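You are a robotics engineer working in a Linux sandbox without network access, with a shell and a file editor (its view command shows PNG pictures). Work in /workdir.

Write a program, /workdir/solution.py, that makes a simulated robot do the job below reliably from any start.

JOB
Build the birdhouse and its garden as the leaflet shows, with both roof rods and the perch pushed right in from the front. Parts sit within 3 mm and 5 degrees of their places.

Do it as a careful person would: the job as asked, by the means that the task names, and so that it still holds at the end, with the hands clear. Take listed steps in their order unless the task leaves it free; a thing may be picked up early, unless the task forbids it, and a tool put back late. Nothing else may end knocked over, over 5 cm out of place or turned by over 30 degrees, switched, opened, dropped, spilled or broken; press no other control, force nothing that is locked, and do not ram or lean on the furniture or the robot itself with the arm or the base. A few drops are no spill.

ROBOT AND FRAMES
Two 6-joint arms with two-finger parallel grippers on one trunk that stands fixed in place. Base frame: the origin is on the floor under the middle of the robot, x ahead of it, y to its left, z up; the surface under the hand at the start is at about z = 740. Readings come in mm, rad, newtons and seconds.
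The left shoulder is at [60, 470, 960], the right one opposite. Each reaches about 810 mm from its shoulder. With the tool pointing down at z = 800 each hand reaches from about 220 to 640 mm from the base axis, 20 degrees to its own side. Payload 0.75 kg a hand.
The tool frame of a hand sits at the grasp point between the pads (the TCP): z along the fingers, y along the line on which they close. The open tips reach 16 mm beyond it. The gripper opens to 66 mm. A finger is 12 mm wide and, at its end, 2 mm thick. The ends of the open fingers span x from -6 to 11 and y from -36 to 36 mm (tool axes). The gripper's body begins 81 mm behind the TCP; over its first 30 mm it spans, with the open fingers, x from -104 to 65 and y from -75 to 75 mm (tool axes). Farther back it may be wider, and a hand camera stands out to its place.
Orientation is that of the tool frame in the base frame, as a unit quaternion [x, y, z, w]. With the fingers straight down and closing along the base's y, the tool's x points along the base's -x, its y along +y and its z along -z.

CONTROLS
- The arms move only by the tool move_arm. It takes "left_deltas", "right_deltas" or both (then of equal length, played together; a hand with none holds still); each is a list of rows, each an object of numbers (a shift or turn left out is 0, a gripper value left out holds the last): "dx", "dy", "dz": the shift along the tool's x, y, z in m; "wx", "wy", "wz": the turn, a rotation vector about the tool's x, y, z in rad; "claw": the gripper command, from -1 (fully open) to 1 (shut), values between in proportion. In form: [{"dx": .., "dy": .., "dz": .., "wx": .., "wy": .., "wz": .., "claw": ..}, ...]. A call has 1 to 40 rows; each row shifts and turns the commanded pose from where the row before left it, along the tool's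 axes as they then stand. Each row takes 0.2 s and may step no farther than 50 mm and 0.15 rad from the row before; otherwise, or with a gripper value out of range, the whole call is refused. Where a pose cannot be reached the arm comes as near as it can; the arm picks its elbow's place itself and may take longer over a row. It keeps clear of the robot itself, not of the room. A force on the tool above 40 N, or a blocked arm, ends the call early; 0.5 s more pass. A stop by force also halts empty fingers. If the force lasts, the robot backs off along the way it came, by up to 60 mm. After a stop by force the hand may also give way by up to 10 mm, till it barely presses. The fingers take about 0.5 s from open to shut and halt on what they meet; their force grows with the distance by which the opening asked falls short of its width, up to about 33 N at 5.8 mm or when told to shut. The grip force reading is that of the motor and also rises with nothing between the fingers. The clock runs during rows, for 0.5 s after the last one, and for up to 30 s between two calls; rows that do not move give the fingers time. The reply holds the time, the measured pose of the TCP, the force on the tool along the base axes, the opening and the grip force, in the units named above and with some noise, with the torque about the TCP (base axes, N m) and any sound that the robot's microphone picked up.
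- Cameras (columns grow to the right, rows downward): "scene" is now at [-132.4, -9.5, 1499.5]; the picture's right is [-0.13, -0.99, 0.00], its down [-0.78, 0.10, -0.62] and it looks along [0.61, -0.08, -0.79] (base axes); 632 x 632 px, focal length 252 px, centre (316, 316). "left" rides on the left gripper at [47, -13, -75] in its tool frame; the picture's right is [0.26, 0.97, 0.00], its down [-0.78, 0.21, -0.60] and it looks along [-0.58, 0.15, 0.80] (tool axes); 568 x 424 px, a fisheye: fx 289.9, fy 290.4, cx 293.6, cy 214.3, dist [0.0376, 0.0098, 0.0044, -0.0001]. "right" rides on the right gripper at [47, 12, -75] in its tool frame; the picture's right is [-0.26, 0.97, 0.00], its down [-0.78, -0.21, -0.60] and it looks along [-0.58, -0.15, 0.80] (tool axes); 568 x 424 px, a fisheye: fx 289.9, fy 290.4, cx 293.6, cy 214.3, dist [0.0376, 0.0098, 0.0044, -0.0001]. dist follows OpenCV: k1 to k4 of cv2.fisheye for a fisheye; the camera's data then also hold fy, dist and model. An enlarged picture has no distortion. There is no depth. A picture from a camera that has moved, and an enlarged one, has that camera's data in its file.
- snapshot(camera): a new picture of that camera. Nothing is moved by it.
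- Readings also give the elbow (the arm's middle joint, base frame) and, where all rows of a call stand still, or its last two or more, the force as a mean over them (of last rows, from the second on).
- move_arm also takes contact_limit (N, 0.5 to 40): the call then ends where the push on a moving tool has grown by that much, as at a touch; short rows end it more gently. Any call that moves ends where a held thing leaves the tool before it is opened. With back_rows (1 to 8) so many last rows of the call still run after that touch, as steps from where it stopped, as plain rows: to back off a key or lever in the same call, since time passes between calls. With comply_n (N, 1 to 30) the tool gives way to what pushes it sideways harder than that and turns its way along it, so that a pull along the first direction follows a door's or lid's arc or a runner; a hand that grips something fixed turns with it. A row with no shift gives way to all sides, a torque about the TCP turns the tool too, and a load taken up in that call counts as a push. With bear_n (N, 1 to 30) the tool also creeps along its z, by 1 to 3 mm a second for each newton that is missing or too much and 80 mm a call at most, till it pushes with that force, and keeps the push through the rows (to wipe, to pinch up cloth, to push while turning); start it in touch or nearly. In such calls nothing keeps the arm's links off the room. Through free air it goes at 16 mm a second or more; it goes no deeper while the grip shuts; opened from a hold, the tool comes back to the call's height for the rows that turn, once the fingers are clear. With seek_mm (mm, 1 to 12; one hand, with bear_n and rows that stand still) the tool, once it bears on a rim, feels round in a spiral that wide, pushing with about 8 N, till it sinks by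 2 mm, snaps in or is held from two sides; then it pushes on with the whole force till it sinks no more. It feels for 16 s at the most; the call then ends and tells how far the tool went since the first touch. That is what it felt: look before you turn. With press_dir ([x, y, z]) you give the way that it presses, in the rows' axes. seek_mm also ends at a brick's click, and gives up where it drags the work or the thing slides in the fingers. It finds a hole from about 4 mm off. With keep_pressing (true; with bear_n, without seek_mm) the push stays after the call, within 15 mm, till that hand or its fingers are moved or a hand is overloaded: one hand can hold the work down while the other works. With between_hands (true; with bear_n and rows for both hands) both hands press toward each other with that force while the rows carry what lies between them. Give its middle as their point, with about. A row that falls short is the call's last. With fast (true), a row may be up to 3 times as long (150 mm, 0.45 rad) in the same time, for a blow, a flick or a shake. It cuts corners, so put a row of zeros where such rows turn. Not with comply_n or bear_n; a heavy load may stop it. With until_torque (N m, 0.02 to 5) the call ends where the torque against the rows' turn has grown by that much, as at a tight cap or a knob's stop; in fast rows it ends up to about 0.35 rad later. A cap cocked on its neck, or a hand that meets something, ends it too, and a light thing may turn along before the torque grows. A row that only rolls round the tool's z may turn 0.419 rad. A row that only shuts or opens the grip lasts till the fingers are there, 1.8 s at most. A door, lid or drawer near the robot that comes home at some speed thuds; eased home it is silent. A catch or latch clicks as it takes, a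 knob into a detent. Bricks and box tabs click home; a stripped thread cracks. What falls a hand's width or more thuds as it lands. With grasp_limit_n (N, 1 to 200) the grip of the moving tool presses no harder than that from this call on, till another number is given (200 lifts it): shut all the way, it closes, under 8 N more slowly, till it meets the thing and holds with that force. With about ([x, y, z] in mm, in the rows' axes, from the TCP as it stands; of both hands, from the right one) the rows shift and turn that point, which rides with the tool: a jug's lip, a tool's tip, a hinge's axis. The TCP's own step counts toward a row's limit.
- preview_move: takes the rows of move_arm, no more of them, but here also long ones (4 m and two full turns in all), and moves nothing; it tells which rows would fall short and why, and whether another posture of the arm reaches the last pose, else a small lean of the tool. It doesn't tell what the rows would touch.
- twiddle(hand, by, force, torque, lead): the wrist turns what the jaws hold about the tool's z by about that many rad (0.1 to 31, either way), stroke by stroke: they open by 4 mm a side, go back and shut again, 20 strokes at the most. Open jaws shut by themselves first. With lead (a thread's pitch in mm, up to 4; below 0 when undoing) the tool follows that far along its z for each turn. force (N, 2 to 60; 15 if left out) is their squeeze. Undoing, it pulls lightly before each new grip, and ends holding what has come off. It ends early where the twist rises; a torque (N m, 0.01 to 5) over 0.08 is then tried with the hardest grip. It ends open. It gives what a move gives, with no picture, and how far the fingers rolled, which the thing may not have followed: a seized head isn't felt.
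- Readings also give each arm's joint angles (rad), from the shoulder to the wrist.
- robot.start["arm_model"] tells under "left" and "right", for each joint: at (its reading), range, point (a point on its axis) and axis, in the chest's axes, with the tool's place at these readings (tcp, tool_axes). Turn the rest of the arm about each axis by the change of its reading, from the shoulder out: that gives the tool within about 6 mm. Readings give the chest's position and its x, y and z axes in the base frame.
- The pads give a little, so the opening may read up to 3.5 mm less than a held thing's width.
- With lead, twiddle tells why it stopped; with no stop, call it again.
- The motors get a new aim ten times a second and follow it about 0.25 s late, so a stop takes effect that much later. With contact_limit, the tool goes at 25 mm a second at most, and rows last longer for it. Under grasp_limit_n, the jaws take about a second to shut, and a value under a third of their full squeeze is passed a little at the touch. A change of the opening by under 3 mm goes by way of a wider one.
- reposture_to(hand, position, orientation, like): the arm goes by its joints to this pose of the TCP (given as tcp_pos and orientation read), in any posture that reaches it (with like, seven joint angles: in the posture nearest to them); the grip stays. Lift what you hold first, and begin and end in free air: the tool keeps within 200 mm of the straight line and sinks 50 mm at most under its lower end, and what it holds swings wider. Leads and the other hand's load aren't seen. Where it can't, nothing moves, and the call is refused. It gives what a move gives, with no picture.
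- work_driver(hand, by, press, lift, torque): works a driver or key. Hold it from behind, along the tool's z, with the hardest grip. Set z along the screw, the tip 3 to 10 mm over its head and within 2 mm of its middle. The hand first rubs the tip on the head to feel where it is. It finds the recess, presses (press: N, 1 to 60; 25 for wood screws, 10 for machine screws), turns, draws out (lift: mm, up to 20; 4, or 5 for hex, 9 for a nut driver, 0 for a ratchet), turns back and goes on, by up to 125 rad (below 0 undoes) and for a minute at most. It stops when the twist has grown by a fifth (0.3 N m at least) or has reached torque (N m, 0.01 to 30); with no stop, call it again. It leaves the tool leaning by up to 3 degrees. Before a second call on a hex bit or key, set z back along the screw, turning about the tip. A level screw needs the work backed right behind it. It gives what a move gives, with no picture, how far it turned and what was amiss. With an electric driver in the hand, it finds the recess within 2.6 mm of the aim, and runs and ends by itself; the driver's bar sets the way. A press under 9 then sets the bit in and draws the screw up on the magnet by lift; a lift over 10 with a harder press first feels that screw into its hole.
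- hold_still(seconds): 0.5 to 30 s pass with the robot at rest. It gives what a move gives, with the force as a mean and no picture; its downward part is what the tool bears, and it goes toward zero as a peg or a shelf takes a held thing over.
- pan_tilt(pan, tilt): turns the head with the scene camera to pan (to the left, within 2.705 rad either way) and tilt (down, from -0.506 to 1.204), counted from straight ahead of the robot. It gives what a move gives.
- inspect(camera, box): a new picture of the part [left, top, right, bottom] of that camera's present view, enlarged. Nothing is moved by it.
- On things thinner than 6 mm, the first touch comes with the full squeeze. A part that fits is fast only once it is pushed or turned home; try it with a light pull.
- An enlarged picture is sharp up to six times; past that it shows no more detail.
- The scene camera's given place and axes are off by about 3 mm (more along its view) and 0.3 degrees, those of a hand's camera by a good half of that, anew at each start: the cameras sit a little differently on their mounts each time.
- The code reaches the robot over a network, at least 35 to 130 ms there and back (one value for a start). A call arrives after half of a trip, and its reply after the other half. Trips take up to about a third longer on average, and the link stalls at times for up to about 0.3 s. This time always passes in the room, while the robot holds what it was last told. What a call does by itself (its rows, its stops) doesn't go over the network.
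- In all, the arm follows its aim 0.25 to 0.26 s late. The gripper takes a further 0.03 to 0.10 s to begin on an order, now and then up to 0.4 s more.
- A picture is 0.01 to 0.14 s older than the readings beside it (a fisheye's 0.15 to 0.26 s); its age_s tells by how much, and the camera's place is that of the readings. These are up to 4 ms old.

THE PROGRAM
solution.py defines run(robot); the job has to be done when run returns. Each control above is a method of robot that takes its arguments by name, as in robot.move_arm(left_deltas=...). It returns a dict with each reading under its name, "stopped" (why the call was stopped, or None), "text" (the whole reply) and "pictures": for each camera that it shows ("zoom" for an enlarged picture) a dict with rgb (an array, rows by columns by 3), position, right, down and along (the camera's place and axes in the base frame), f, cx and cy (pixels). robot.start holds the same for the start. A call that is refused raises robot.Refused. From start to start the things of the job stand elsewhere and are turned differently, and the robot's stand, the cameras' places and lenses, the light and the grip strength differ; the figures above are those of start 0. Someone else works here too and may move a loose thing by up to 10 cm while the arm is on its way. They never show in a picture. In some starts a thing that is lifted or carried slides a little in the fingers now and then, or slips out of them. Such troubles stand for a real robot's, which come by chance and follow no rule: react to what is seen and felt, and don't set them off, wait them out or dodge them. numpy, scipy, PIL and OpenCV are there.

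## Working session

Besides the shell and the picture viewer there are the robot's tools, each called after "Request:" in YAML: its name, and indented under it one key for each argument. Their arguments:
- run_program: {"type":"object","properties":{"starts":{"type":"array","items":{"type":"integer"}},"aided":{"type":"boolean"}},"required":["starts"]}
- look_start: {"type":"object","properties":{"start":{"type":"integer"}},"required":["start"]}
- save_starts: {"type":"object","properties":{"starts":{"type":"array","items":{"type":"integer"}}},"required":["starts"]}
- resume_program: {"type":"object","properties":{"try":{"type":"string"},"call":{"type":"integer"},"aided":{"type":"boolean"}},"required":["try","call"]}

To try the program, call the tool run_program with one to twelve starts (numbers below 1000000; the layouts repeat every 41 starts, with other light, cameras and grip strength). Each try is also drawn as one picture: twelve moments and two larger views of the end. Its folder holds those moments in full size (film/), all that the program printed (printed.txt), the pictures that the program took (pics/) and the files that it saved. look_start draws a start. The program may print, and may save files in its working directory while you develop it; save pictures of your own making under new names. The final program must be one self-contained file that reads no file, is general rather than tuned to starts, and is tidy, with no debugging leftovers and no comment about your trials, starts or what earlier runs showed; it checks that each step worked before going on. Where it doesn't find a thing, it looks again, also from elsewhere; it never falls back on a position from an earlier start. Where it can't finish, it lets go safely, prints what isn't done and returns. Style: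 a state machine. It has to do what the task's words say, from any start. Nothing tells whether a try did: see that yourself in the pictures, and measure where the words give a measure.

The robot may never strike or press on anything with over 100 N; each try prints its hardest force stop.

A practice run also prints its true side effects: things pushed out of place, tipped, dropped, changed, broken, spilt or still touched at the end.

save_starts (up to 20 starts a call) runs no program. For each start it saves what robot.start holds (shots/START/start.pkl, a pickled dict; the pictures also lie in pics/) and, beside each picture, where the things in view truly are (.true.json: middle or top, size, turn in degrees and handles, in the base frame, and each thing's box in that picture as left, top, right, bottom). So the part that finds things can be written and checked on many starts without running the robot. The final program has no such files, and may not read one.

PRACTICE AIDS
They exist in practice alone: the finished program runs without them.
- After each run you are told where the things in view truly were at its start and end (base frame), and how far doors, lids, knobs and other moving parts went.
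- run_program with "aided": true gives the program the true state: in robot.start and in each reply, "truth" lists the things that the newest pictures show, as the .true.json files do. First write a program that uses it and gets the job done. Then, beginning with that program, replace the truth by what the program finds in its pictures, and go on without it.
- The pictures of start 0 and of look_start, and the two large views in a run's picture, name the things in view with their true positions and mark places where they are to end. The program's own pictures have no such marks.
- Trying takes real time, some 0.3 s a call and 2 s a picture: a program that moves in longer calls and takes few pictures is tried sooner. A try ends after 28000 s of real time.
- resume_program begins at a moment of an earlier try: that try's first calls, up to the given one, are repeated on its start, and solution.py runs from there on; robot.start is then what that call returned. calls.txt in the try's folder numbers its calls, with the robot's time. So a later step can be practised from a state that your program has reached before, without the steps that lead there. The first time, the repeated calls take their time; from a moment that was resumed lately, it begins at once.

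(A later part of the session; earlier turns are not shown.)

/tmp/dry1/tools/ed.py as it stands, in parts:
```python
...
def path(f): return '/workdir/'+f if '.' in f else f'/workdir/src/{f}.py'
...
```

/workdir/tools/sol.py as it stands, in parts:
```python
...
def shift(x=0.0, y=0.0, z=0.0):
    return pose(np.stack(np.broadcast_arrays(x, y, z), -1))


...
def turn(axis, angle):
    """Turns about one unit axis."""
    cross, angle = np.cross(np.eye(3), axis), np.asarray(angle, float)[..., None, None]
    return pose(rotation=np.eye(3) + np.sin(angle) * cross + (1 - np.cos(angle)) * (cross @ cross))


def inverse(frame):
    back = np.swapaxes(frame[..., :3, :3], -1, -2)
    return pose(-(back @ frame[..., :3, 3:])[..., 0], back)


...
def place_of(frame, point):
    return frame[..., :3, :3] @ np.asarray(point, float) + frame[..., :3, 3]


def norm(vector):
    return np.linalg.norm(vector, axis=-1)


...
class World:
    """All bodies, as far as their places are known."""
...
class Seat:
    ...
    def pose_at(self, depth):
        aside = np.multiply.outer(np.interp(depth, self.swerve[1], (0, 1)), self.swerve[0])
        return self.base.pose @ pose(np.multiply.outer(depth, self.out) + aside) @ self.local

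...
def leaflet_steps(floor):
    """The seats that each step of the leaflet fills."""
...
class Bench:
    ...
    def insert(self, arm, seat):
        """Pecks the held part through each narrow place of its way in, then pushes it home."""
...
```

Request:
run_program:
  starts: [234,189,192,242,188,177,181,186,203,168]

```text
start 234: the program ran to its end; ended at 1145 s after 782 calls; force stops 0; side effects: none; picture: runs/039_start234/film.png
truly, at the start (base frame, mm): birdhouse floor middle [431.0, -62.0, 749.0], turned -122.0 degrees; plain gable middle [567.0, 288.0, 818.0], turned -2.0 degrees; entrance gable middle [565.0, 231.0, 818.0], turned -2.0 degrees; side wall middle [563.0, 180.0, 796.0], turned -2.0 degrees; roof panel middle [579.0, -319.0, 787.0], turned 169.0 degrees; side wall middle [560.0, 126.0, 796.0], turned -2.0 degrees; roof panel middle [573.0, -373.0, 787.0], turned 169.0 degrees; ridge board middle [584.0, -265.0, 771.0], turned -6.0 degrees; picket fence middle [397.0, 159.0, 770.0], turned 8.0 degrees; wooden tulip middle [315.0, 101.0, 767.0], turned 30.0 degrees; picket fence middle [404.0, 110.0, 770.0], turned 8.0 degrees; wooden tulip middle [631.0, -25.0, 767.0], turned 7.0 degrees; roof rod middle [367.0, -321.0, 765.0], turned -3.0 degrees; roof rod middle [323.0, -318.0, 765.0], turned -3.0 degrees; perch middle [452.0, -288.0, 746.0], turned 157.0 degrees; garden holder middle [393.0, 184.0, 747.0], turned -82.0 degrees
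truly, at the end (base frame, mm): birdhouse floor middle [404.0, -21.0, 749.0], turned -98.0 degrees; plain gable middle [480.0, -32.0, 821.0], turned -97.0 degrees; entrance gable middle [384.0, -19.0, 821.0], turned -98.0 degrees; side wall middle [440.0, 26.0, 799.0], turned 172.0 degrees; roof panel middle [428.0, -63.0, 868.0], turned -98.0 degrees; side wall middle [427.0, -77.0, 799.0], turned 172.0 degrees; roof panel middle [439.0, 12.0, 868.0], turned 82.0 degrees; ridge board middle [433.0, -25.0, 892.0], turned -8.0 degrees; picket fence middle [305.0, -56.0, 773.0], turned 83.0 degrees; wooden tulip middle [354.0, 46.0, 777.0], turned -77.0 degrees; picket fence middle [318.0, 38.0, 773.0], turned -98.0 degrees; wooden tulip middle [338.0, -73.0, 777.0], turned 17.0 degrees; roof rod middle [417.0, -66.0, 873.0], turned -98.0 degrees; roof rod middle [428.0, 18.0, 873.0], turned -98.0 degrees; perch middle [365.0, -17.0, 801.0], turned -83.0 degrees; rod rest middle [367.0, -324.0, 754.0], turned -3.0 degrees
arrange: the floor is not seen where it should be
dislodge: no hand can bring the yellow tulip to its place
The birdhouse and its garden are built.

start 189: the program ran to its end; ended at 886 s after 706 calls; force stops 0; side effects: none; picture: runs/039_start189/film.png
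truly, at the start (base frame, mm): birdhouse floor middle [476.0, 52.0, 749.0], turned -79.0 degrees; plain gable middle [507.0, 367.0, 818.0], turned 7.0 degrees; entrance gable middle [514.0, 311.0, 818.0], turned 7.0 degrees; side wall middle [521.0, 260.0, 796.0], turned 7.0 degrees; roof panel middle [527.0, -209.0, 787.0], turned 175.0 degrees; side wall middle [528.0, 207.0, 796.0], turned 7.0 degrees; roof panel middle [527.0, -263.0, 787.0], turned 175.0 degrees; ridge board middle [527.0, -155.0, 771.0], turned 0.0 degrees; picket fence middle [369.0, 255.0, 770.0], turned 0.0 degrees; wooden tulip middle [282.0, 287.0, 767.0], turned 41.0 degrees; picket fence middle [369.0, 205.0, 770.0], turned 0.0 degrees; wooden tulip middle [499.0, 460.0, 767.0], turned 69.0 degrees; roof rod middle [333.0, -161.0, 765.0], turned -6.0 degrees; roof rod middle [288.0, -157.0, 765.0], turned -6.0 degrees; perch middle [419.0, -133.0, 750.0], turned -120.0 degrees; rod rest middle [332.0, -165.0, 754.0], turned -6.0 degrees
truly, at the end (base frame, mm): birdhouse floor middle [374.0, 48.0, 749.0], turned -78.0 degrees; plain gable middle [450.0, 65.0, 821.0], turned -78.0 degrees; entrance gable middle [354.0, 44.0, 821.0], turned -78.0 degrees; side wall middle [393.0, 106.0, 799.0], turned 12.0 degrees; roof panel middle [412.0, 17.0, 868.0], turned -78.0 degrees; side wall middle [415.0, 4.0, 799.0], turned 12.0 degrees; roof panel middle [395.0, 92.0, 868.0], turned 102.0 degrees; ridge board middle [403.0, 55.0, 892.0], turned 12.0 degrees; picket fence middle [294.0, -18.0, 773.0], turned 102.0 degrees; wooden tulip middle [305.0, 94.0, 777.0], turned -47.0 degrees; picket fence middle [273.0, 75.0, 773.0], turned -78.0 degrees; wooden tulip middle [331.0, -23.0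, 777.0], turned 96.0 degrees; roof rod middle [402.0, 11.0, 873.0], turned -78.0 degrees; roof rod middle [384.0, 94.0, 873.0], turned -78.0 degrees; perch middle [336.0, 41.0, 801.0], turned 116.0 degrees
place: the first wall has slid in the fingers
The birdhouse and its garden are built.

start 192: the program ran to its end; ended at 1134 s after 799 calls; force stops 0; side effects: none; picture: runs/039_start192/film.png
truly, at the start (base frame, mm): birdhouse floor middle [456.0, -88.0, 749.0], turned 81.0 degrees; plain gable middle [523.0, 223.0, 818.0], turned 3.0 degrees; entrance gable middle [526.0, 166.0, 818.0], turned 3.0 degrees; side wall middle [528.0, 115.0, 796.0], turned 3.0 degrees; roof panel middle [503.0, -323.0, 787.0], turned 177.0 degrees; side wall middle [531.0, 61.0, 796.0], turned 3.0 degrees; roof panel middle [505.0, -377.0, 787.0], turned 177.0 degrees; ridge board middle [502.0, -269.0, 771.0], turned 2.0 degrees; picket fence middle [357.0, 129.0, 770.0], turned -17.0 degrees; wooden tulip middle [522.0, 393.0, 767.0], turned -47.0 degrees; picket fence middle [343.0, 81.0, 770.0], turned -17.0 degrees; wooden tulip middle [272.0, 179.0, 767.0], turned -176.0 degrees; roof rod middle [334.0, -299.0, 765.0], turned 2.0 degrees; roof rod middle [289.0, -301.0, 765.0], turned 2.0 degrees; perch middle [379.0, -298.0, 765.0], turned 2.0 degrees; rod rest middle [333.0, -303.0, 754.0], turned 2.0 degrees
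truly, at the end (base frame, mm): birdhouse floor middle [432.0, -112.0, 749.0], turned -85.0 degrees; plain gable middle [509.0, -106.0, 821.0], turned -85.0 degrees; entrance gable middle [412.0, -114.0, 821.0], turned -85.0 degrees; roof panel middle [459.0, -72.0, 868.0], turned 95.0 degrees; side wall middle [466.0, -161.0, 799.0], turned -175.0 degrees; roof panel middle [465.0, -148.0, 868.0], turned -85.0 degrees; ridge board middle [462.0, -109.0, 892.0], turned 5.0 degrees; picket fence middle [344.0, -168.0, 773.0], turned -85.0 degrees; wooden tulip middle [369.0, -58.0, 777.0], turned -115.0 degrees; picket fence middle [335.0, -72.0, 773.0], turned -85.0 degrees; wooden tulip middle [379.0, -177.0, 777.0], turned 148.0 degrees; roof rod middle [447.0, -68.0, 873.0], turned -86.0 degrees; roof rod middle [454.0, -153.0, 873.0], turned -85.0 degrees; perch middle [394.0, -115.0, 801.0], turned -88.0 degrees; rod rest middle [335.0, -302.0, 754.0], turned 3.0 degrees
pick: the fingers missed the entrance gable
The birdhouse and its garden are built.

start 242: the program ran to its end; ended at 798 s after 615 calls; force stops 0; side effects: none; picture: runs/039_start242/film.png
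truly, at the start (base frame, mm): birdhouse floor middle [411.0, 78.0, 749.0], turned 176.0 degrees; plain gable middle [509.0, 411.0, 818.0], turned 10.0 degrees; entrance gable middle [519.0, 355.0, 818.0], turned 10.0 degrees; side wall middle [528.0, 305.0, 796.0], turned 10.0 degrees; roof panel middle [530.0, -140.0, 787.0], turned 176.0 degrees; side wall middle [538.0, 251.0, 796.0], turned 10.0 degrees; roof panel middle [531.0, -194.0, 787.0], turned 176.0 degrees; ridge board middle [530.0, -86.0, 771.0], turned 1.0 degrees; picket fence middle [384.0, 321.0, 770.0], turned 2.0 degrees; wooden tulip middle [304.0, 307.0, 767.0], turned 35.0 degrees; picket fence middle [385.0, 271.0, 770.0], turned 2.0 degrees; wooden tulip middle [266.0, 179.0, 767.0], turned -151.0 degrees; roof rod middle [325.0, -129.0, 765.0], turned 0.0 degrees; roof rod middle [280.0, -129.0, 765.0], turned 0.0 degrees; perch middle [413.0, -105.0, 746.0], turned -146.0 degrees; rod rest middle [325.0, -133.0, 754.0], turned 0.0 degrees
truly, at the end (base frame, mm): birdhouse floor middle [372.0, 94.0, 749.0], turned -50.0 degrees; plain gable middle [431.0, 143.0, 821.0], turned -50.0 degrees; entrance gable middle [357.0, 81.0, 821.0], turned -50.0 degrees; side wall middle [362.0, 153.0, 799.0], turned 40.0 degrees; roof panel middle [370.0, 142.0, 868.0], turned 130.0 degrees; side wall middle [428.0, 73.0, 799.0], turned 40.0 degrees; roof panel middle [420.0, 84.0, 868.0], turned -50.0 degrees; ridge board middle [395.0, 113.0, 892.0], turned 40.0 degrees; picket fence middle [331.0, -3.0, 773.0], turned 130.0 degrees; wooden tulip middle [289.0, 102.0, 777.0], turned -74.0 degrees; picket fence middle [270.0, 71.0, 773.0], turned 130.0 degrees; wooden tulip middle [366.0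, 10.0, 777.0], turned -31.0 degrees; roof rod middle [414.0, 74.0, 873.0], turned -50.0 degrees; roof rod middle [359.0, 138.0, 873.0], turned -50.0 degrees; perch middle [343.0, 69.0, 801.0], turned 116.0 degrees; garden holder middle [384.0, 346.0, 747.0], turned -88.0 degrees
The birdhouse and its garden are built.

start 188: the program ran to its end; ended at 829 s after 650 calls; force stops 0; side effects: none; picture: runs/039_start188/film.png
truly, at the start (base frame, mm): birdhouse floor middle [485.0, 84.0, 749.0], turned -74.0 degrees; plain gable middle [524.0, 463.0, 818.0], turned 1.0 degrees; entrance gable middle [525.0, 406.0, 818.0], turned 1.0 degrees; side wall middle [526.0, 355.0, 796.0], turned 1.0 degrees; roof panel middle [513.0, -202.0, 787.0], turned 160.0 degrees; side wall middle [527.0, 301.0, 796.0], turned 1.0 degrees; roof panel middle [498.0, -254.0, 787.0], turned 160.0 degrees; ridge board middle [527.0, -150.0, 771.0], turned -15.0 degrees; picket fence middle [373.0, 296.0, 770.0], turned -5.0 degrees; wooden tulip middle [481.0, 236.0, 767.0], turned -30.0 degrees; picket fence middle [369.0, 246.0, 770.0], turned -5.0 degrees; roof rod middle [323.0, -147.0, 765.0], turned 8.0 degrees; roof rod middle [278.0, -154.0, 765.0], turned 8.0 degrees; perch middle [368.0, -142.0, 765.0], turned 8.0 degrees; rod rest middle [323.0, -152.0, 754.0], turned 8.0 degrees; roof holder middle [513.0, -202.0, 749.0], turned -105.0 degrees
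truly, at the end (base frame, mm): birdhouse floor middle [370.0, 83.0, 749.0], turned -56.0 degrees; plain gable middle [435.0, 125.0, 821.0], turned -56.0 degrees; entrance gable middle [354.0, 72.0, 821.0], turned -56.0 degrees; side wall middle [367.0, 143.0, 799.0], turned 34.0 degrees; roof panel middle [417.0, 68.0, 868.0], turned -56.0 degrees; side wall middle [424.0, 56.0, 799.0], turned -146.0 degrees; roof panel middle [374.0, 131.0, 868.0], turned 124.0 degrees; ridge board middle [396.0, 99.0, 892.0], turned 34.0 degrees; picket fence middle [266.0, 71.0, 773.0], turned 124.0 degrees; wooden tulip middle [289.0, 101.0, 777.0], turned 98.0 degrees; picket fence middle [319.0, -8.0, 773.0], turned 123.0 degrees; wooden tulip middle [355.0, 1.0, 777.0], turned 155.0 degrees; roof rod middle [363.0, 128.0, 873.0], turned -56.0 degrees; roof rod middle [410.0, 58.0, 873.0], turned -56.0 degrees; perch middle [339.0, 62.0, 801.0], turned 127.0 degrees; garden holder middle [375.0, 321.0, 747.0], turned -95.0 degrees
The birdhouse and its garden are built.

start 177: the program ran to its end; ended at 785 s after 617 calls; force stops 0; side effects: none; picture: runs/039_start177/film.png
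truly, at the start (base frame, mm): birdhouse floor middle [455.0, 61.0, 749.0], turned -99.0 degrees; plain gable middle [532.0, 394.0, 818.0], turned -1.0 degrees; entrance gable middle [531.0, 337.0, 818.0], turned -1.0 degrees; side wall middle [531.0, 286.0, 796.0], turned -1.0 degrees; roof panel middle [524.0, -182.0, 787.0], turned -176.0 degrees; side wall middle [530.0, 232.0, 796.0], turned -1.0 degrees; roof panel middle [532.0, -235.0, 787.0], turned -176.0 degrees; ridge board middle [515.0, -128.0, 771.0], turned 9.0 degrees; picket fence middle [373.0, 264.0, 770.0], turned 4.0 degrees; wooden tulip middle [296.0, 222.0, 767.0], turned -3.0 degrees; picket fence middle [377.0, 214.0, 770.0], turned 4.0 degrees; wooden tulip middle [271.0, 309.0, 767.0], turned 52.0 degrees; roof rod middle [319.0, -162.0, 765.0], turned -1.0 degrees; roof rod middle [274.0, -162.0, 765.0], turned -1.0 degrees; perch middle [393.0, -204.0, 746.0], turned -178.0 degrees; rod rest middle [319.0, -166.0, 754.0], turned -1.0 degrees
truly, at the end (base frame, mm): birdhouse floor middle [339.0, 41.0, 749.0], turned -83.0 degrees; plain gable middle [415.0, 50.0, 821.0], turned -84.0 degrees; entrance gable middle [319.0, 39.0, 821.0], turned -83.0 degrees; side wall middle [363.0, 96.0, 799.0], turned 7.0 degrees; roof panel middle [373.0, 7.0, 868.0], turned -83.0 degrees; side wall middle [375.0, -7.0, 799.0], turned 7.0 degrees; roof panel middle [364.0, 83.0, 868.0], turned 97.0 degrees; ridge board middle [368.0, 45.0, 892.0], turned 7.0 degrees; picket fence middle [252.0, -17.0, 773.0], turned 97.0 degrees; wooden tulip middle [274.0, 94.0, 777.0], turned 175.0 degrees; picket fence middle [241.0, 78.0, 773.0], turned 97.0 degrees; wooden tulip middle [288.0, -25.0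, 777.0], turned -22.0 degrees; roof rod middle [362.0, 1.0, 873.0], turned -83.0 degrees; roof rod middle [353.0, 85.0, 873.0], turned -83.0 degrees; perch middle [301.0, 37.0, 801.0], turned 95.0 degrees; garden holder middle [371.0, 289.0, 747.0], turned -86.0 degrees
The birdhouse and its garden are built.

start 181: the program ran to its end; ended at 859 s after 643 calls; force stops 0; side effects: none; picture: runs/039_start181/film.png
truly, at the start (base frame, mm): birdhouse floor middle [537.0, 74.0, 749.0], turned -104.0 degrees; plain gable middle [552.0, 416.0, 818.0], turned 0.0 degrees; entrance gable middle [552.0, 359.0, 818.0], turned 0.0 degrees; side wall middle [552.0, 308.0, 796.0], turned 0.0 degrees; roof panel middle [571.0, -154.0, 787.0], turned 174.0 degrees; side wall middle [552.0, 254.0, 796.0], turned 0.0 degrees; roof panel middle [570.0, -208.0, 787.0], turned 174.0 degrees; ridge board middle [572.0, -100.0, 771.0], turned -1.0 degrees; picket fence middle [358.0, 296.0, 770.0], turned -17.0 degrees; wooden tulip middle [335.0, 93.0, 767.0], turned -155.0 degrees; picket fence middle [343.0, 248.0, 770.0], turned -17.0 degrees; wooden tulip middle [447.0, 467.0, 767.0], turned 174.0 degrees; roof rod middle [391.0, -169.0, 765.0], turned 9.0 degrees; roof rod middle [347.0, -176.0, 765.0], turned 9.0 degrees; perch middle [476.0, -150.0, 746.0], turned -175.0 degrees; rod rest middle [391.0, -173.0, 754.0], turned 9.0 degrees
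truly, at the end (base frame, mm): birdhouse floor middle [398.0, 78.0, 749.0], turned -73.0 degrees; plain gable middle [472.0, 101.0, 821.0], turned -73.0 degrees; entrance gable middle [380.0, 72.0, 821.0], turned -73.0 degrees; side wall middle [412.0, 136.0, 799.0], turned 17.0 degrees; roof panel middle [438.0, 50.0, 868.0], turned -72.0 degrees; side wall middle [443.0, 37.0, 799.0], turned 17.0 degrees; roof panel middle [416.0, 123.0, 868.0], turned 108.0 degrees; ridge board middle [427.0, 87.0, 892.0], turned 18.0 degrees; picket fence middle [295.0, 95.0, 773.0], turned 107.0 degrees; wooden tulip middle [325.0, 117.0, 777.0], turned 81.0 degrees; picket fence middle [324.0, 4.0, 773.0], turned 107.0 degrees; wooden tulip middle [361.0, 3.0, 777.0], turned 18.0 degrees; roof rod middle [404.0, 124.0, 873.0], turned -72.0 degrees; roof rod middle [429.0, 43.0, 873.0], turned -72.0 degrees; perch middle [362.0, 66.0, 801.0], turned -87.0 degrees; garden holder middle [367.0, 320.0, 747.0], turned -107.0 degrees
The birdhouse and its garden are built.

start 186: the program ran to its end; ended at 852 s after 648 calls; force stops 0; side effects: none; picture: runs/039_start186/film.png
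truly, at the start (base frame, mm): birdhouse floor middle [457.0, 91.0, 749.0], turned -173.0 degrees; plain gable middle [551.0, 417.0, 818.0], turned -1.0 degrees; entrance gable middle [550.0, 360.0, 818.0], turned -1.0 degrees; side wall middle [549.0, 309.0, 796.0], turned -1.0 degrees; roof panel middle [548.0, -185.0, 787.0], turned 178.0 degrees; side wall middle [549.0, 255.0, 796.0], turned -1.0 degrees; roof panel middle [551.0, -239.0, 787.0], turned 178.0 degrees; ridge board middle [546.0, -131.0, 771.0], turned 3.0 degrees; picket fence middle [390.0, 336.0, 770.0], turned -5.0 degrees; wooden tulip middle [303.0, 326.0, 767.0], turned -97.0 degrees; picket fence middle [386.0, 286.0, 770.0], turned -5.0 degrees; wooden tulip middle [303.0, 248.0, 767.0], turned 151.0 degrees; roof rod middle [375.0, -119.0, 765.0], turned -3.0 degrees; roof rod middle [330.0, -116.0, 765.0], turned -3.0 degrees; perch middle [419.0, -123.0, 765.0], turned -3.0 degrees; garden holder middle [392.0, 361.0, 747.0], turned -95.0 degrees
truly, at the end (base frame, mm): birdhouse floor middle [422.0, 112.0, 749.0], turned -55.0 degrees; plain gable middle [484.0, 156.0, 821.0], turned -54.0 degrees; entrance gable middle [405.0, 100.0, 821.0], turned -54.0 degrees; side wall middle [416.0, 171.0, 799.0], turned -145.0 degrees; roof panel middle [424.0, 160.0, 868.0], turned 126.0 degrees; side wall middle [476.0, 87.0, 799.0], turned 36.0 degrees; roof panel middle [469.0, 98.0, 868.0], turned -54.0 degrees; ridge board middle [446.0, 129.0, 892.0], turned 36.0 degrees; picket fence middle [374.0, 19.0, 773.0], turned 125.0 degrees; wooden tulip middle [339.0, 127.0, 777.0], turned 15.0 degrees; picket fence middle [318.0, 97.0, 773.0], turned 126.0 degrees; wooden tulip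 middle [409.0, 29.0, 777.0], turned -101.0 degrees; roof rod middle [412.0, 157.0, 873.0], turned -54.0 degrees; roof rod middle [462.0, 89.0, 873.0], turned -54.0 degrees; perch middle [390.0, 89.0, 801.0], turned -54.0 degrees; garden holder middle [392.0, 361.0, 747.0], turned -95.0 degrees
place: the second wall has slid in the fingers
check_pins: the first rod is not seen where it should be
The birdhouse and its garden are built.

start 203: the program ran to its end; ended at 901 s after 664 calls; force stops 0; side effects: none; picture: runs/039_start203/film.png
truly, at the start (base frame, mm): birdhouse floor middle [512.0, -77.0, 749.0], turned -72.0 degrees; plain gable middle [583.0, 257.0, 818.0], turned -5.0 degrees; entrance gable middle [577.0, 200.0, 818.0], turned -5.0 degrees; side wall middle [572.0, 149.0, 796.0], turned -5.0 degrees; roof panel middle [584.0, -341.0, 787.0], turned 174.0 degrees; side wall middle [567.0, 95.0, 796.0], turned -5.0 degrees; roof panel middle [582.0, -395.0, 787.0], turned 174.0 degrees; ridge board middle [585.0, -287.0, 771.0], turned -1.0 degrees; picket fence middle [431.0, 178.0, 770.0], turned -2.0 degrees; wooden tulip middle [395.0, 71.0, 767.0], turned 67.0 degrees; picket fence middle [429.0, 128.0, 770.0], turned -2.0 degrees; wooden tulip middle [328.0, 218.0, 767.0], turned -83.0 degrees; roof rod middle [373.0, -299.0, 765.0], turned 4.0 degrees; roof rod middle [328.0, -302.0, 765.0], turned 4.0 degrees; perch middle [447.0, -249.0, 746.0], turned 16.0 degrees; rod rest middle [372.0, -303.0, 754.0], turned 4.0 degrees
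truly, at the end (base frame, mm): birdhouse floor middle [390.0, -36.0, 749.0], turned -87.0 degrees; plain gable middle [467.0, -31.0, 821.0], turned -87.0 degrees; entrance gable middle [371.0, -36.0, 821.0], turned -87.0 degrees; side wall middle [418.0, 18.0, 799.0], turned 3.0 degrees; roof panel middle [422.0, -72.0, 868.0], turned -87.0 degrees; side wall middle [423.0, -86.0, 799.0], turned -177.0 degrees; roof panel middle [419.0, 4.0, 868.0], turned 93.0 degrees; ridge board middle [420.0, -33.0, 892.0], turned 3.0 degrees; picket fence middle [300.0, -89.0, 773.0], turned 93.0 degrees; wooden tulip middle [329.0, 21.0, 777.0], turned 63.0 degrees; picket fence middle [295.0, 7.0, 773.0], turned -87.0 degrees; wooden tulip middle [336.0, -99.0, 777.0], turned 62.0 degrees; roof rod middle [407.0, 8.0, 873.0], turned -87.0 degrees; roof rod middle [411.0, -76.0, 873.0], turned -87.0 degrees; perch middle [352.0, -37.0, 801.0], turned -87.0 degrees; rod rest middle [373.0, -303.0, 754.0], turned 4.0 degrees
The birdhouse and its garden are built.

start 168: the program ran to its end; ended at 824 s after 662 calls; force stops 0; side effects: none; picture: runs/039_start168/film.png
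truly, at the start (base frame, mm): birdhouse floor middle [543.0, 51.0, 749.0], turned -77.0 degrees; plain gable middle [581.0, 372.0, 818.0], turned -7.0 degrees; entrance gable middle [574.0, 316.0, 818.0], turned -7.0 degrees; side wall middle [568.0, 265.0, 796.0], turned -7.0 degrees; roof panel middle [551.0, -160.0, 787.0], turned 176.0 degrees; side wall middle [561.0, 211.0, 796.0], turned -7.0 degrees; roof panel middle [551.0, -214.0, 787.0], turned 176.0 degrees; ridge board middle [550.0, -106.0, 771.0], turned 1.0 degrees; picket fence middle [381.0, 259.0, 770.0], turned -16.0 degrees; picket fence middle [367.0, 211.0, 770.0], turned -16.0 degrees; wooden tulip middle [392.0, 415.0, 767.0], turned 51.0 degrees; roof rod middle [377.0, -164.0, 765.0], turned -5.0 degrees; roof rod middle [332.0, -160.0, 765.0], turned -5.0 degrees; perch middle [421.0, -169.0, 765.0], turned -5.0 degrees; rod rest middle [376.0, -168.0, 754.0], turned -5.0 degrees; roof holder middle [551.0, -160.0, 749.0], turned -89.0 degrees
truly, at the end (base frame, mm): birdhouse floor middle [405.0, 70.0, 749.0], turned -77.0 degrees; plain gable middle [480.0, 87.0, 821.0], turned -78.0 degrees; entrance gable middle [385.0, 66.0, 821.0], turned -77.0 degrees; roof panel middle [426.0, 114.0, 868.0], turned 103.0 degrees; side wall middle [445.0, 26.0, 799.0], turned 13.0 degrees; roof panel middle [442.0, 39.0, 868.0], turned -77.0 degrees; ridge board middle [434.0, 77.0, 892.0], turned 13.0 degrees; picket fence middle [303.0, 97.0, 773.0], turned -77.0 degrees; wooden tulip middle [335.0, 116.0, 777.0], turned -131.0 degrees; picket fence middle [324.0, 3.0, 773.0], turned 103.0 degrees; wooden tulip middle [361.0, -1.0, 777.0], turned 115.0 degrees; roof rod middle [414.0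, 115.0, 873.0], turned -77.0 degrees; roof rod middle [431.0, 33.0, 873.0], turned -77.0 degrees; perch middle [367.0, 62.0, 801.0], turned 107.0 degrees
place: the second wall has slid in the fingers
The birdhouse and its garden are built.
```

```bash
cd /workdir; ls runs/039_start234; cat > /tmp/m.py <<'EOF'
import numpy as np,re
E={
234:"F 404 -21 749 -98;PG 480 -32 821 -97;EG 384 -19 821 -98;W 440 26 799 172;RP 428 -63 868 -98;W 427 -77 799 172;RP 439 12 868 82;RI 433 -25 892 -8;FE 305 -56 773 83;T 354 46 777 0;FE 318 38 773 -98;T 338 -73 777 0;RO 417 -66 873 -98;RO 428 18 873 -98;P 365 -17 801 0",
189:"F 374 48 749 -78;PG 450 65 821 -78;EG 354 44 821 -78;W 393 106 799 12;RP 412 17 868 -78;W 415 4 799 12;RP 395 92 868 102;RI 403 55 892 12;FE 294 -18 773 102;T 305 94 777 0;FE 273 75 773 -78;T 331 -23 777 0;RO 402 11 873 -78;RO 384 94 873 -78;P 336 41 801 0",
192:"F 432 -112 749 -85;PG 509 -106 821 -85;EG 412 -114 821 -85;RP 459 -72 868 95;W 466 -161 799 -175;RP 465 -148 868 -85;RI 462 -109 892 5;FE 344 -168 773 -85;T 369 -58 777 0;FE 335 -72 773 -85;T 379 -177 777 0;RO 447 -68 873 -86;RO 454 -153 873 -85;P 394 -115 801 0",
242:"F 372 94 749 -50;PG 431 143 821 -50;EG 357 81 821 -50;W 362 153 799 40;RP 370 142 868 130;W 428 73 799 40;RP 420 84 868 -50;RI 395 113 892 40;FE 331 -3 773 130;T 289 102 777 0;FE 270 71 773 130;T 366 10 777 0;RO 414 74 873 -50;RO 359 138 873 -50;P 343 69 801 0",
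188:"F 370 83 749 -56;PG 435 125 821 -56;EG 354 72 821 -56;W 367 143 799 34;RP 417 68 868 -56;W 424 56 799 -146;RP 374 131 868 124;RI 396 99 892 34;FE 266 71 773 124;T 289 101 777 0;FE 319 -8 773 123;T 355 1 777 0;RO 363 128 873 -56;RO 410 58 873 -56;P 339 62 801 0",
177:"F 339 41 749 -83;PG 415 50 821 -84;EG 319 39 821 -83;W 363 96 799 7;RP 373 7 868 -83;W 375 -7 799 7;RP 364 83 868 97;RI 368 45 892 7;FE 252 -17 773 97;T 274 94 777 0;FE 241 78 773 97;T 288 -25 777 0;RO 362 1 873 -83;RO 353 85 873 -83;P 301 37 801 0",
181:"F 398 78 749 -73;PG 472 101 821 -73;EG 380 72 821 -73;W 412 136 799 17;RP 438 50 868 -72;W 443 37 799 17;RP 416 123 868 108;RI 427 87 892 18;FE 295 95 773 107;T 325 117 777 0;FE 324 4 773 107;T 361 3 777 0;RO 404 124 873 -72;RO 429 43 873 -72;P 362 66 801 0",
186:"F 422 112 749 -55;PG 484 156 821 -54;EG 405 100 821 -54;W 416 171 799 -145;RP 424 160 868 126;W 476 87 799 36;RP 469 98 868 -54;RI 446 129 892 36;FE 374 19 773 125;T 339 127 777 0;FE 318 97 773 126;T 409 29 777 0;RO 412 157 873 -54;RO 462 89 873 -54;P 390 89 801 0",
203:"F 390 -36 749 -87;PG 467 -31 821 -87;EG 371 -36 821 -87;W 418 18 799 3;RP 422 -72 868 -87;W 423 -86 799 -177;RP 419 4 868 93;RI 420 -33 892 3;FE 300 -89 773 93;T 329 21 777 0;FE 295 7 773 -87;T 336 -99 777 0;RO 407 8 873 -87;RO 411 -76 873 -87;P 352 -37 801 0",
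168:"F 405 70 749 -77;PG 480 87 821 -78;EG 385 66 821 -77;RP 426 114 868 103;W 445 26 799 13;RP 442 39 868 -77;RI 434 77 892 13;FE 303 97 773 -77;T 335 116 777 0;FE 324 3 773 103;T 361 -1 777 0;RO 414 115 873 -77;RO 431 33 873 -77;P 367 62 801 0"}
import sys; sys.path.insert(0,'/workdir'); import solution as S
W=S.World(); W['floor'].local=S.shift(z=758); seats=sum(S.leaflet_steps(W['floor']),[])
key={'PG':'back gable','EG':'front gable','W':'wall','RP':'roof panel','RI':'ridge','FE':'fence','T':'tulip','RO':'rod','P':'perch'}
for k,s in E.items():
    rows=[r.split() for r in s.split(';')]; f=np.array(rows[0][1:],float); F=S.shift(f[0],f[1])@S.turn(S.Z,f[3]*S.DEG); out=[];ang=0
    for r in rows[1:]:
        v=np.array(r[1:],float); p=S.place_of(S.inverse(F),v[:3])
        d=min((p-S.place_of(t.pose_at(0),t.shape.middle) for t in seats if t.name.endswith(key[r[0]])),key=S.norm)
        out.append((round(float(S.norm(d)),1),r[0],d.round(1).tolist()))
        if r[0] not in('T','P'): ang=max(ang,abs((v[3]-f[3]+45)%90-45))
    print(k,len(out),'parts; worst',max(out),'worst turn',ang,'pins out',[-o[2][1] for o in out if o[1] in('RO','P')])
EOF
python3 /tmp/m.py
```

```text
calls.txt
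film
film.png
pics
printed.txt
solution.py
234 14 parts; worst (2.1, 'P', [1.5, -1.2, -1.0]) worst turn 1.0 pins out [-0.1, 0.7, 1.2]
189 14 parts; worst (1.6, 'P', [-1.1, -0.6, -1.0]) worst turn 0 pins out [-0.7, -0.3, 0.6]
192 13 parts; worst (1.1, 'P', [-0.3, -0.1, -1.0]) worst turn 1.0 pins out [0.2, 0.7, 0.1]
242 14 parts; worst (1.2, 'P', [0.5, -0.3, -1.0]) worst turn 0 pins out [-0.3, 0.7, 0.3]
188 14 parts; worst (1.6, 'PG', [1.5, 0.4, -0.0]) worst turn 1.0 pins out [-0.4, -0.2, -0.6]
177 14 parts; worst (1.2, 'P', [-0.7, -0.2, -1.0]) worst turn 1.0 pins out [1.0, -0.3, 0.2]
181 14 parts; worst (1.7, 'FE', [1.6, -0.5, 0.2]) worst turn 1.0 pins out [-0.2, -0.4, -0.1]
186 14 parts; worst (1.8, 'P', [0.5, -1.4, -1.0]) worst turn 1.0 pins out [1.4, -0.6, 1.4]
203 14 parts; worst (1.5, 'RI', [-1.4, 0.1, 0.3]) worst turn 0 pins out [-0.3, 0.1, 0.0]
168 13 parts; worst (2.1, 'RO', [-0.3, -2.0, -0.4]) worst turn 1.0 pins out [0.1, 2.0, 0.8]
```

View /workdir/runs/039_start234/film.png

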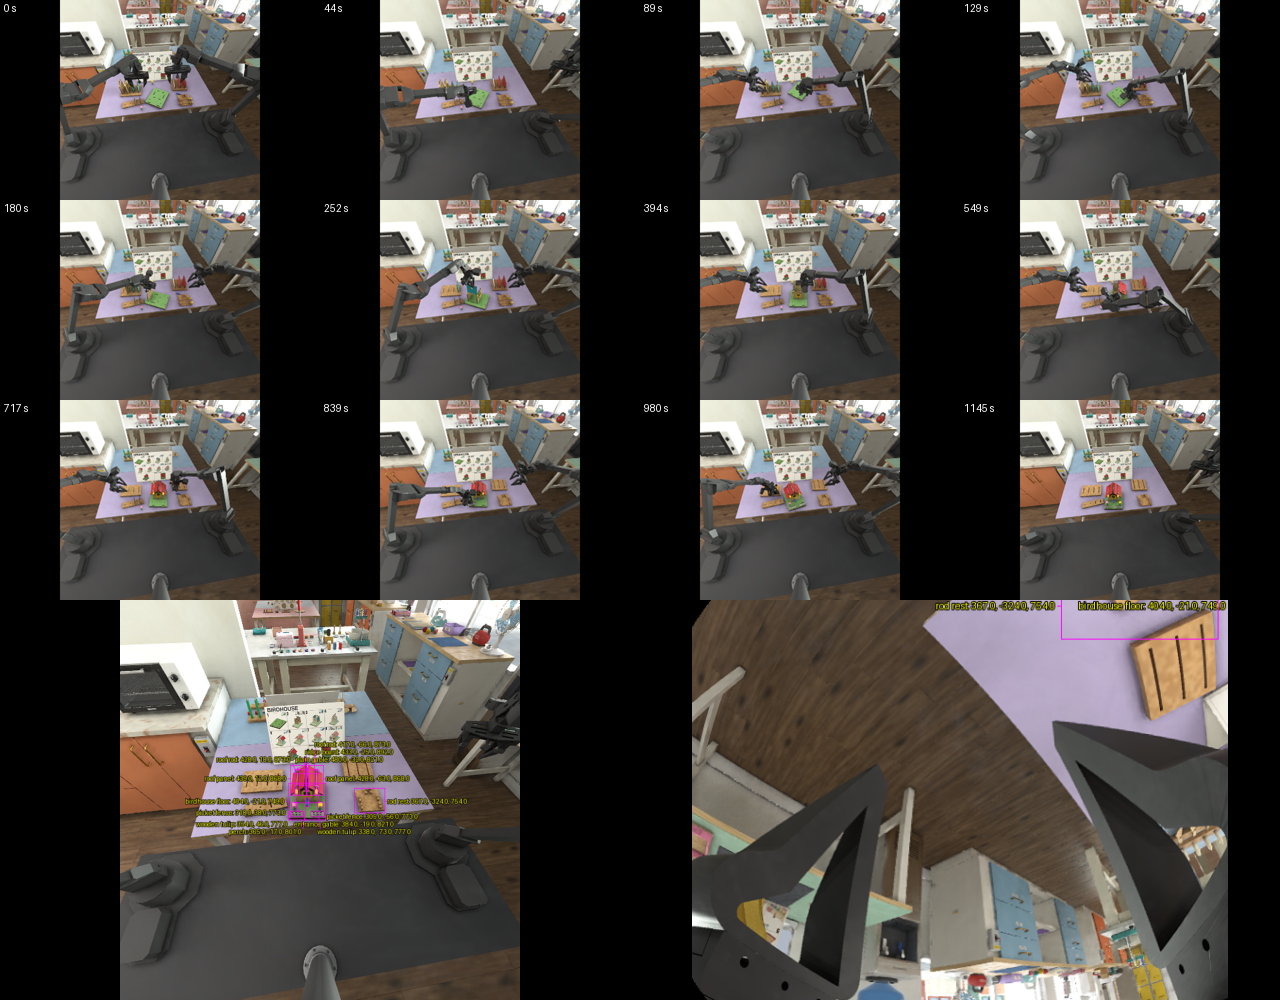

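View /workdir/runs/039_start192/film.png

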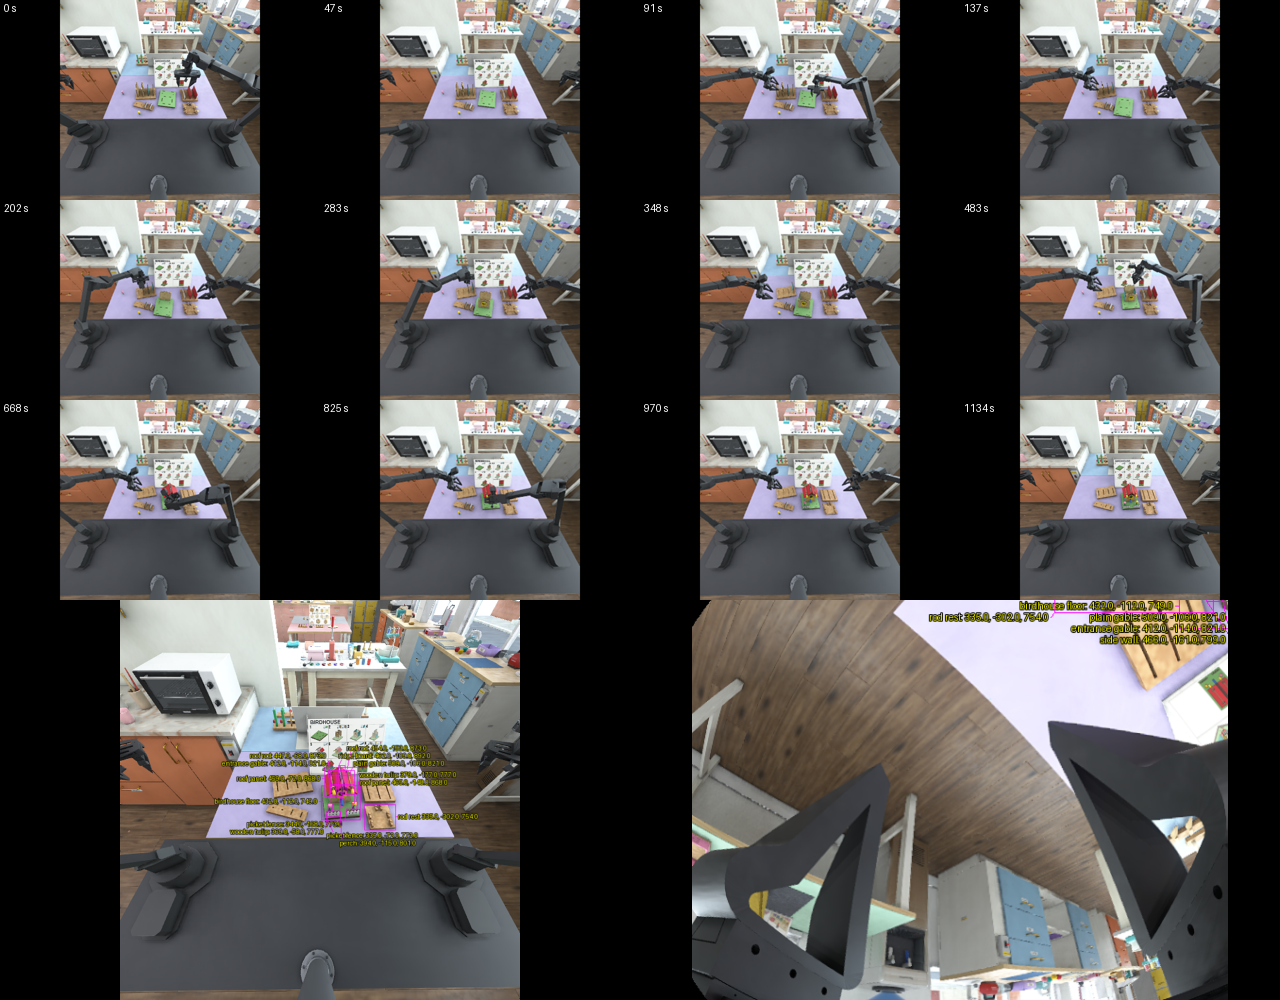

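```bash
cd /workdir && python3 - <<'EOF'
import glob,cv2,numpy as np
rows=[]
for k in (192,168):
    fs=sorted(f for f in glob.glob(f'runs/039_start{k}/pics/*') if f.endswith(('png','jpg')))
    print(k,len(fs),fs[-1])
    rows.append(np.hstack([cv2.resize(cv2.imread(f),(260,260)) for f in fs[-12:-6]]))
cv2.imwrite('v/walls_end.png',np.vstack(rows))
EOF
```

```text
192 386 runs/039_start192/pics/852_zoom.png
168 342 runs/039_start168/pics/711_zoom.png
```

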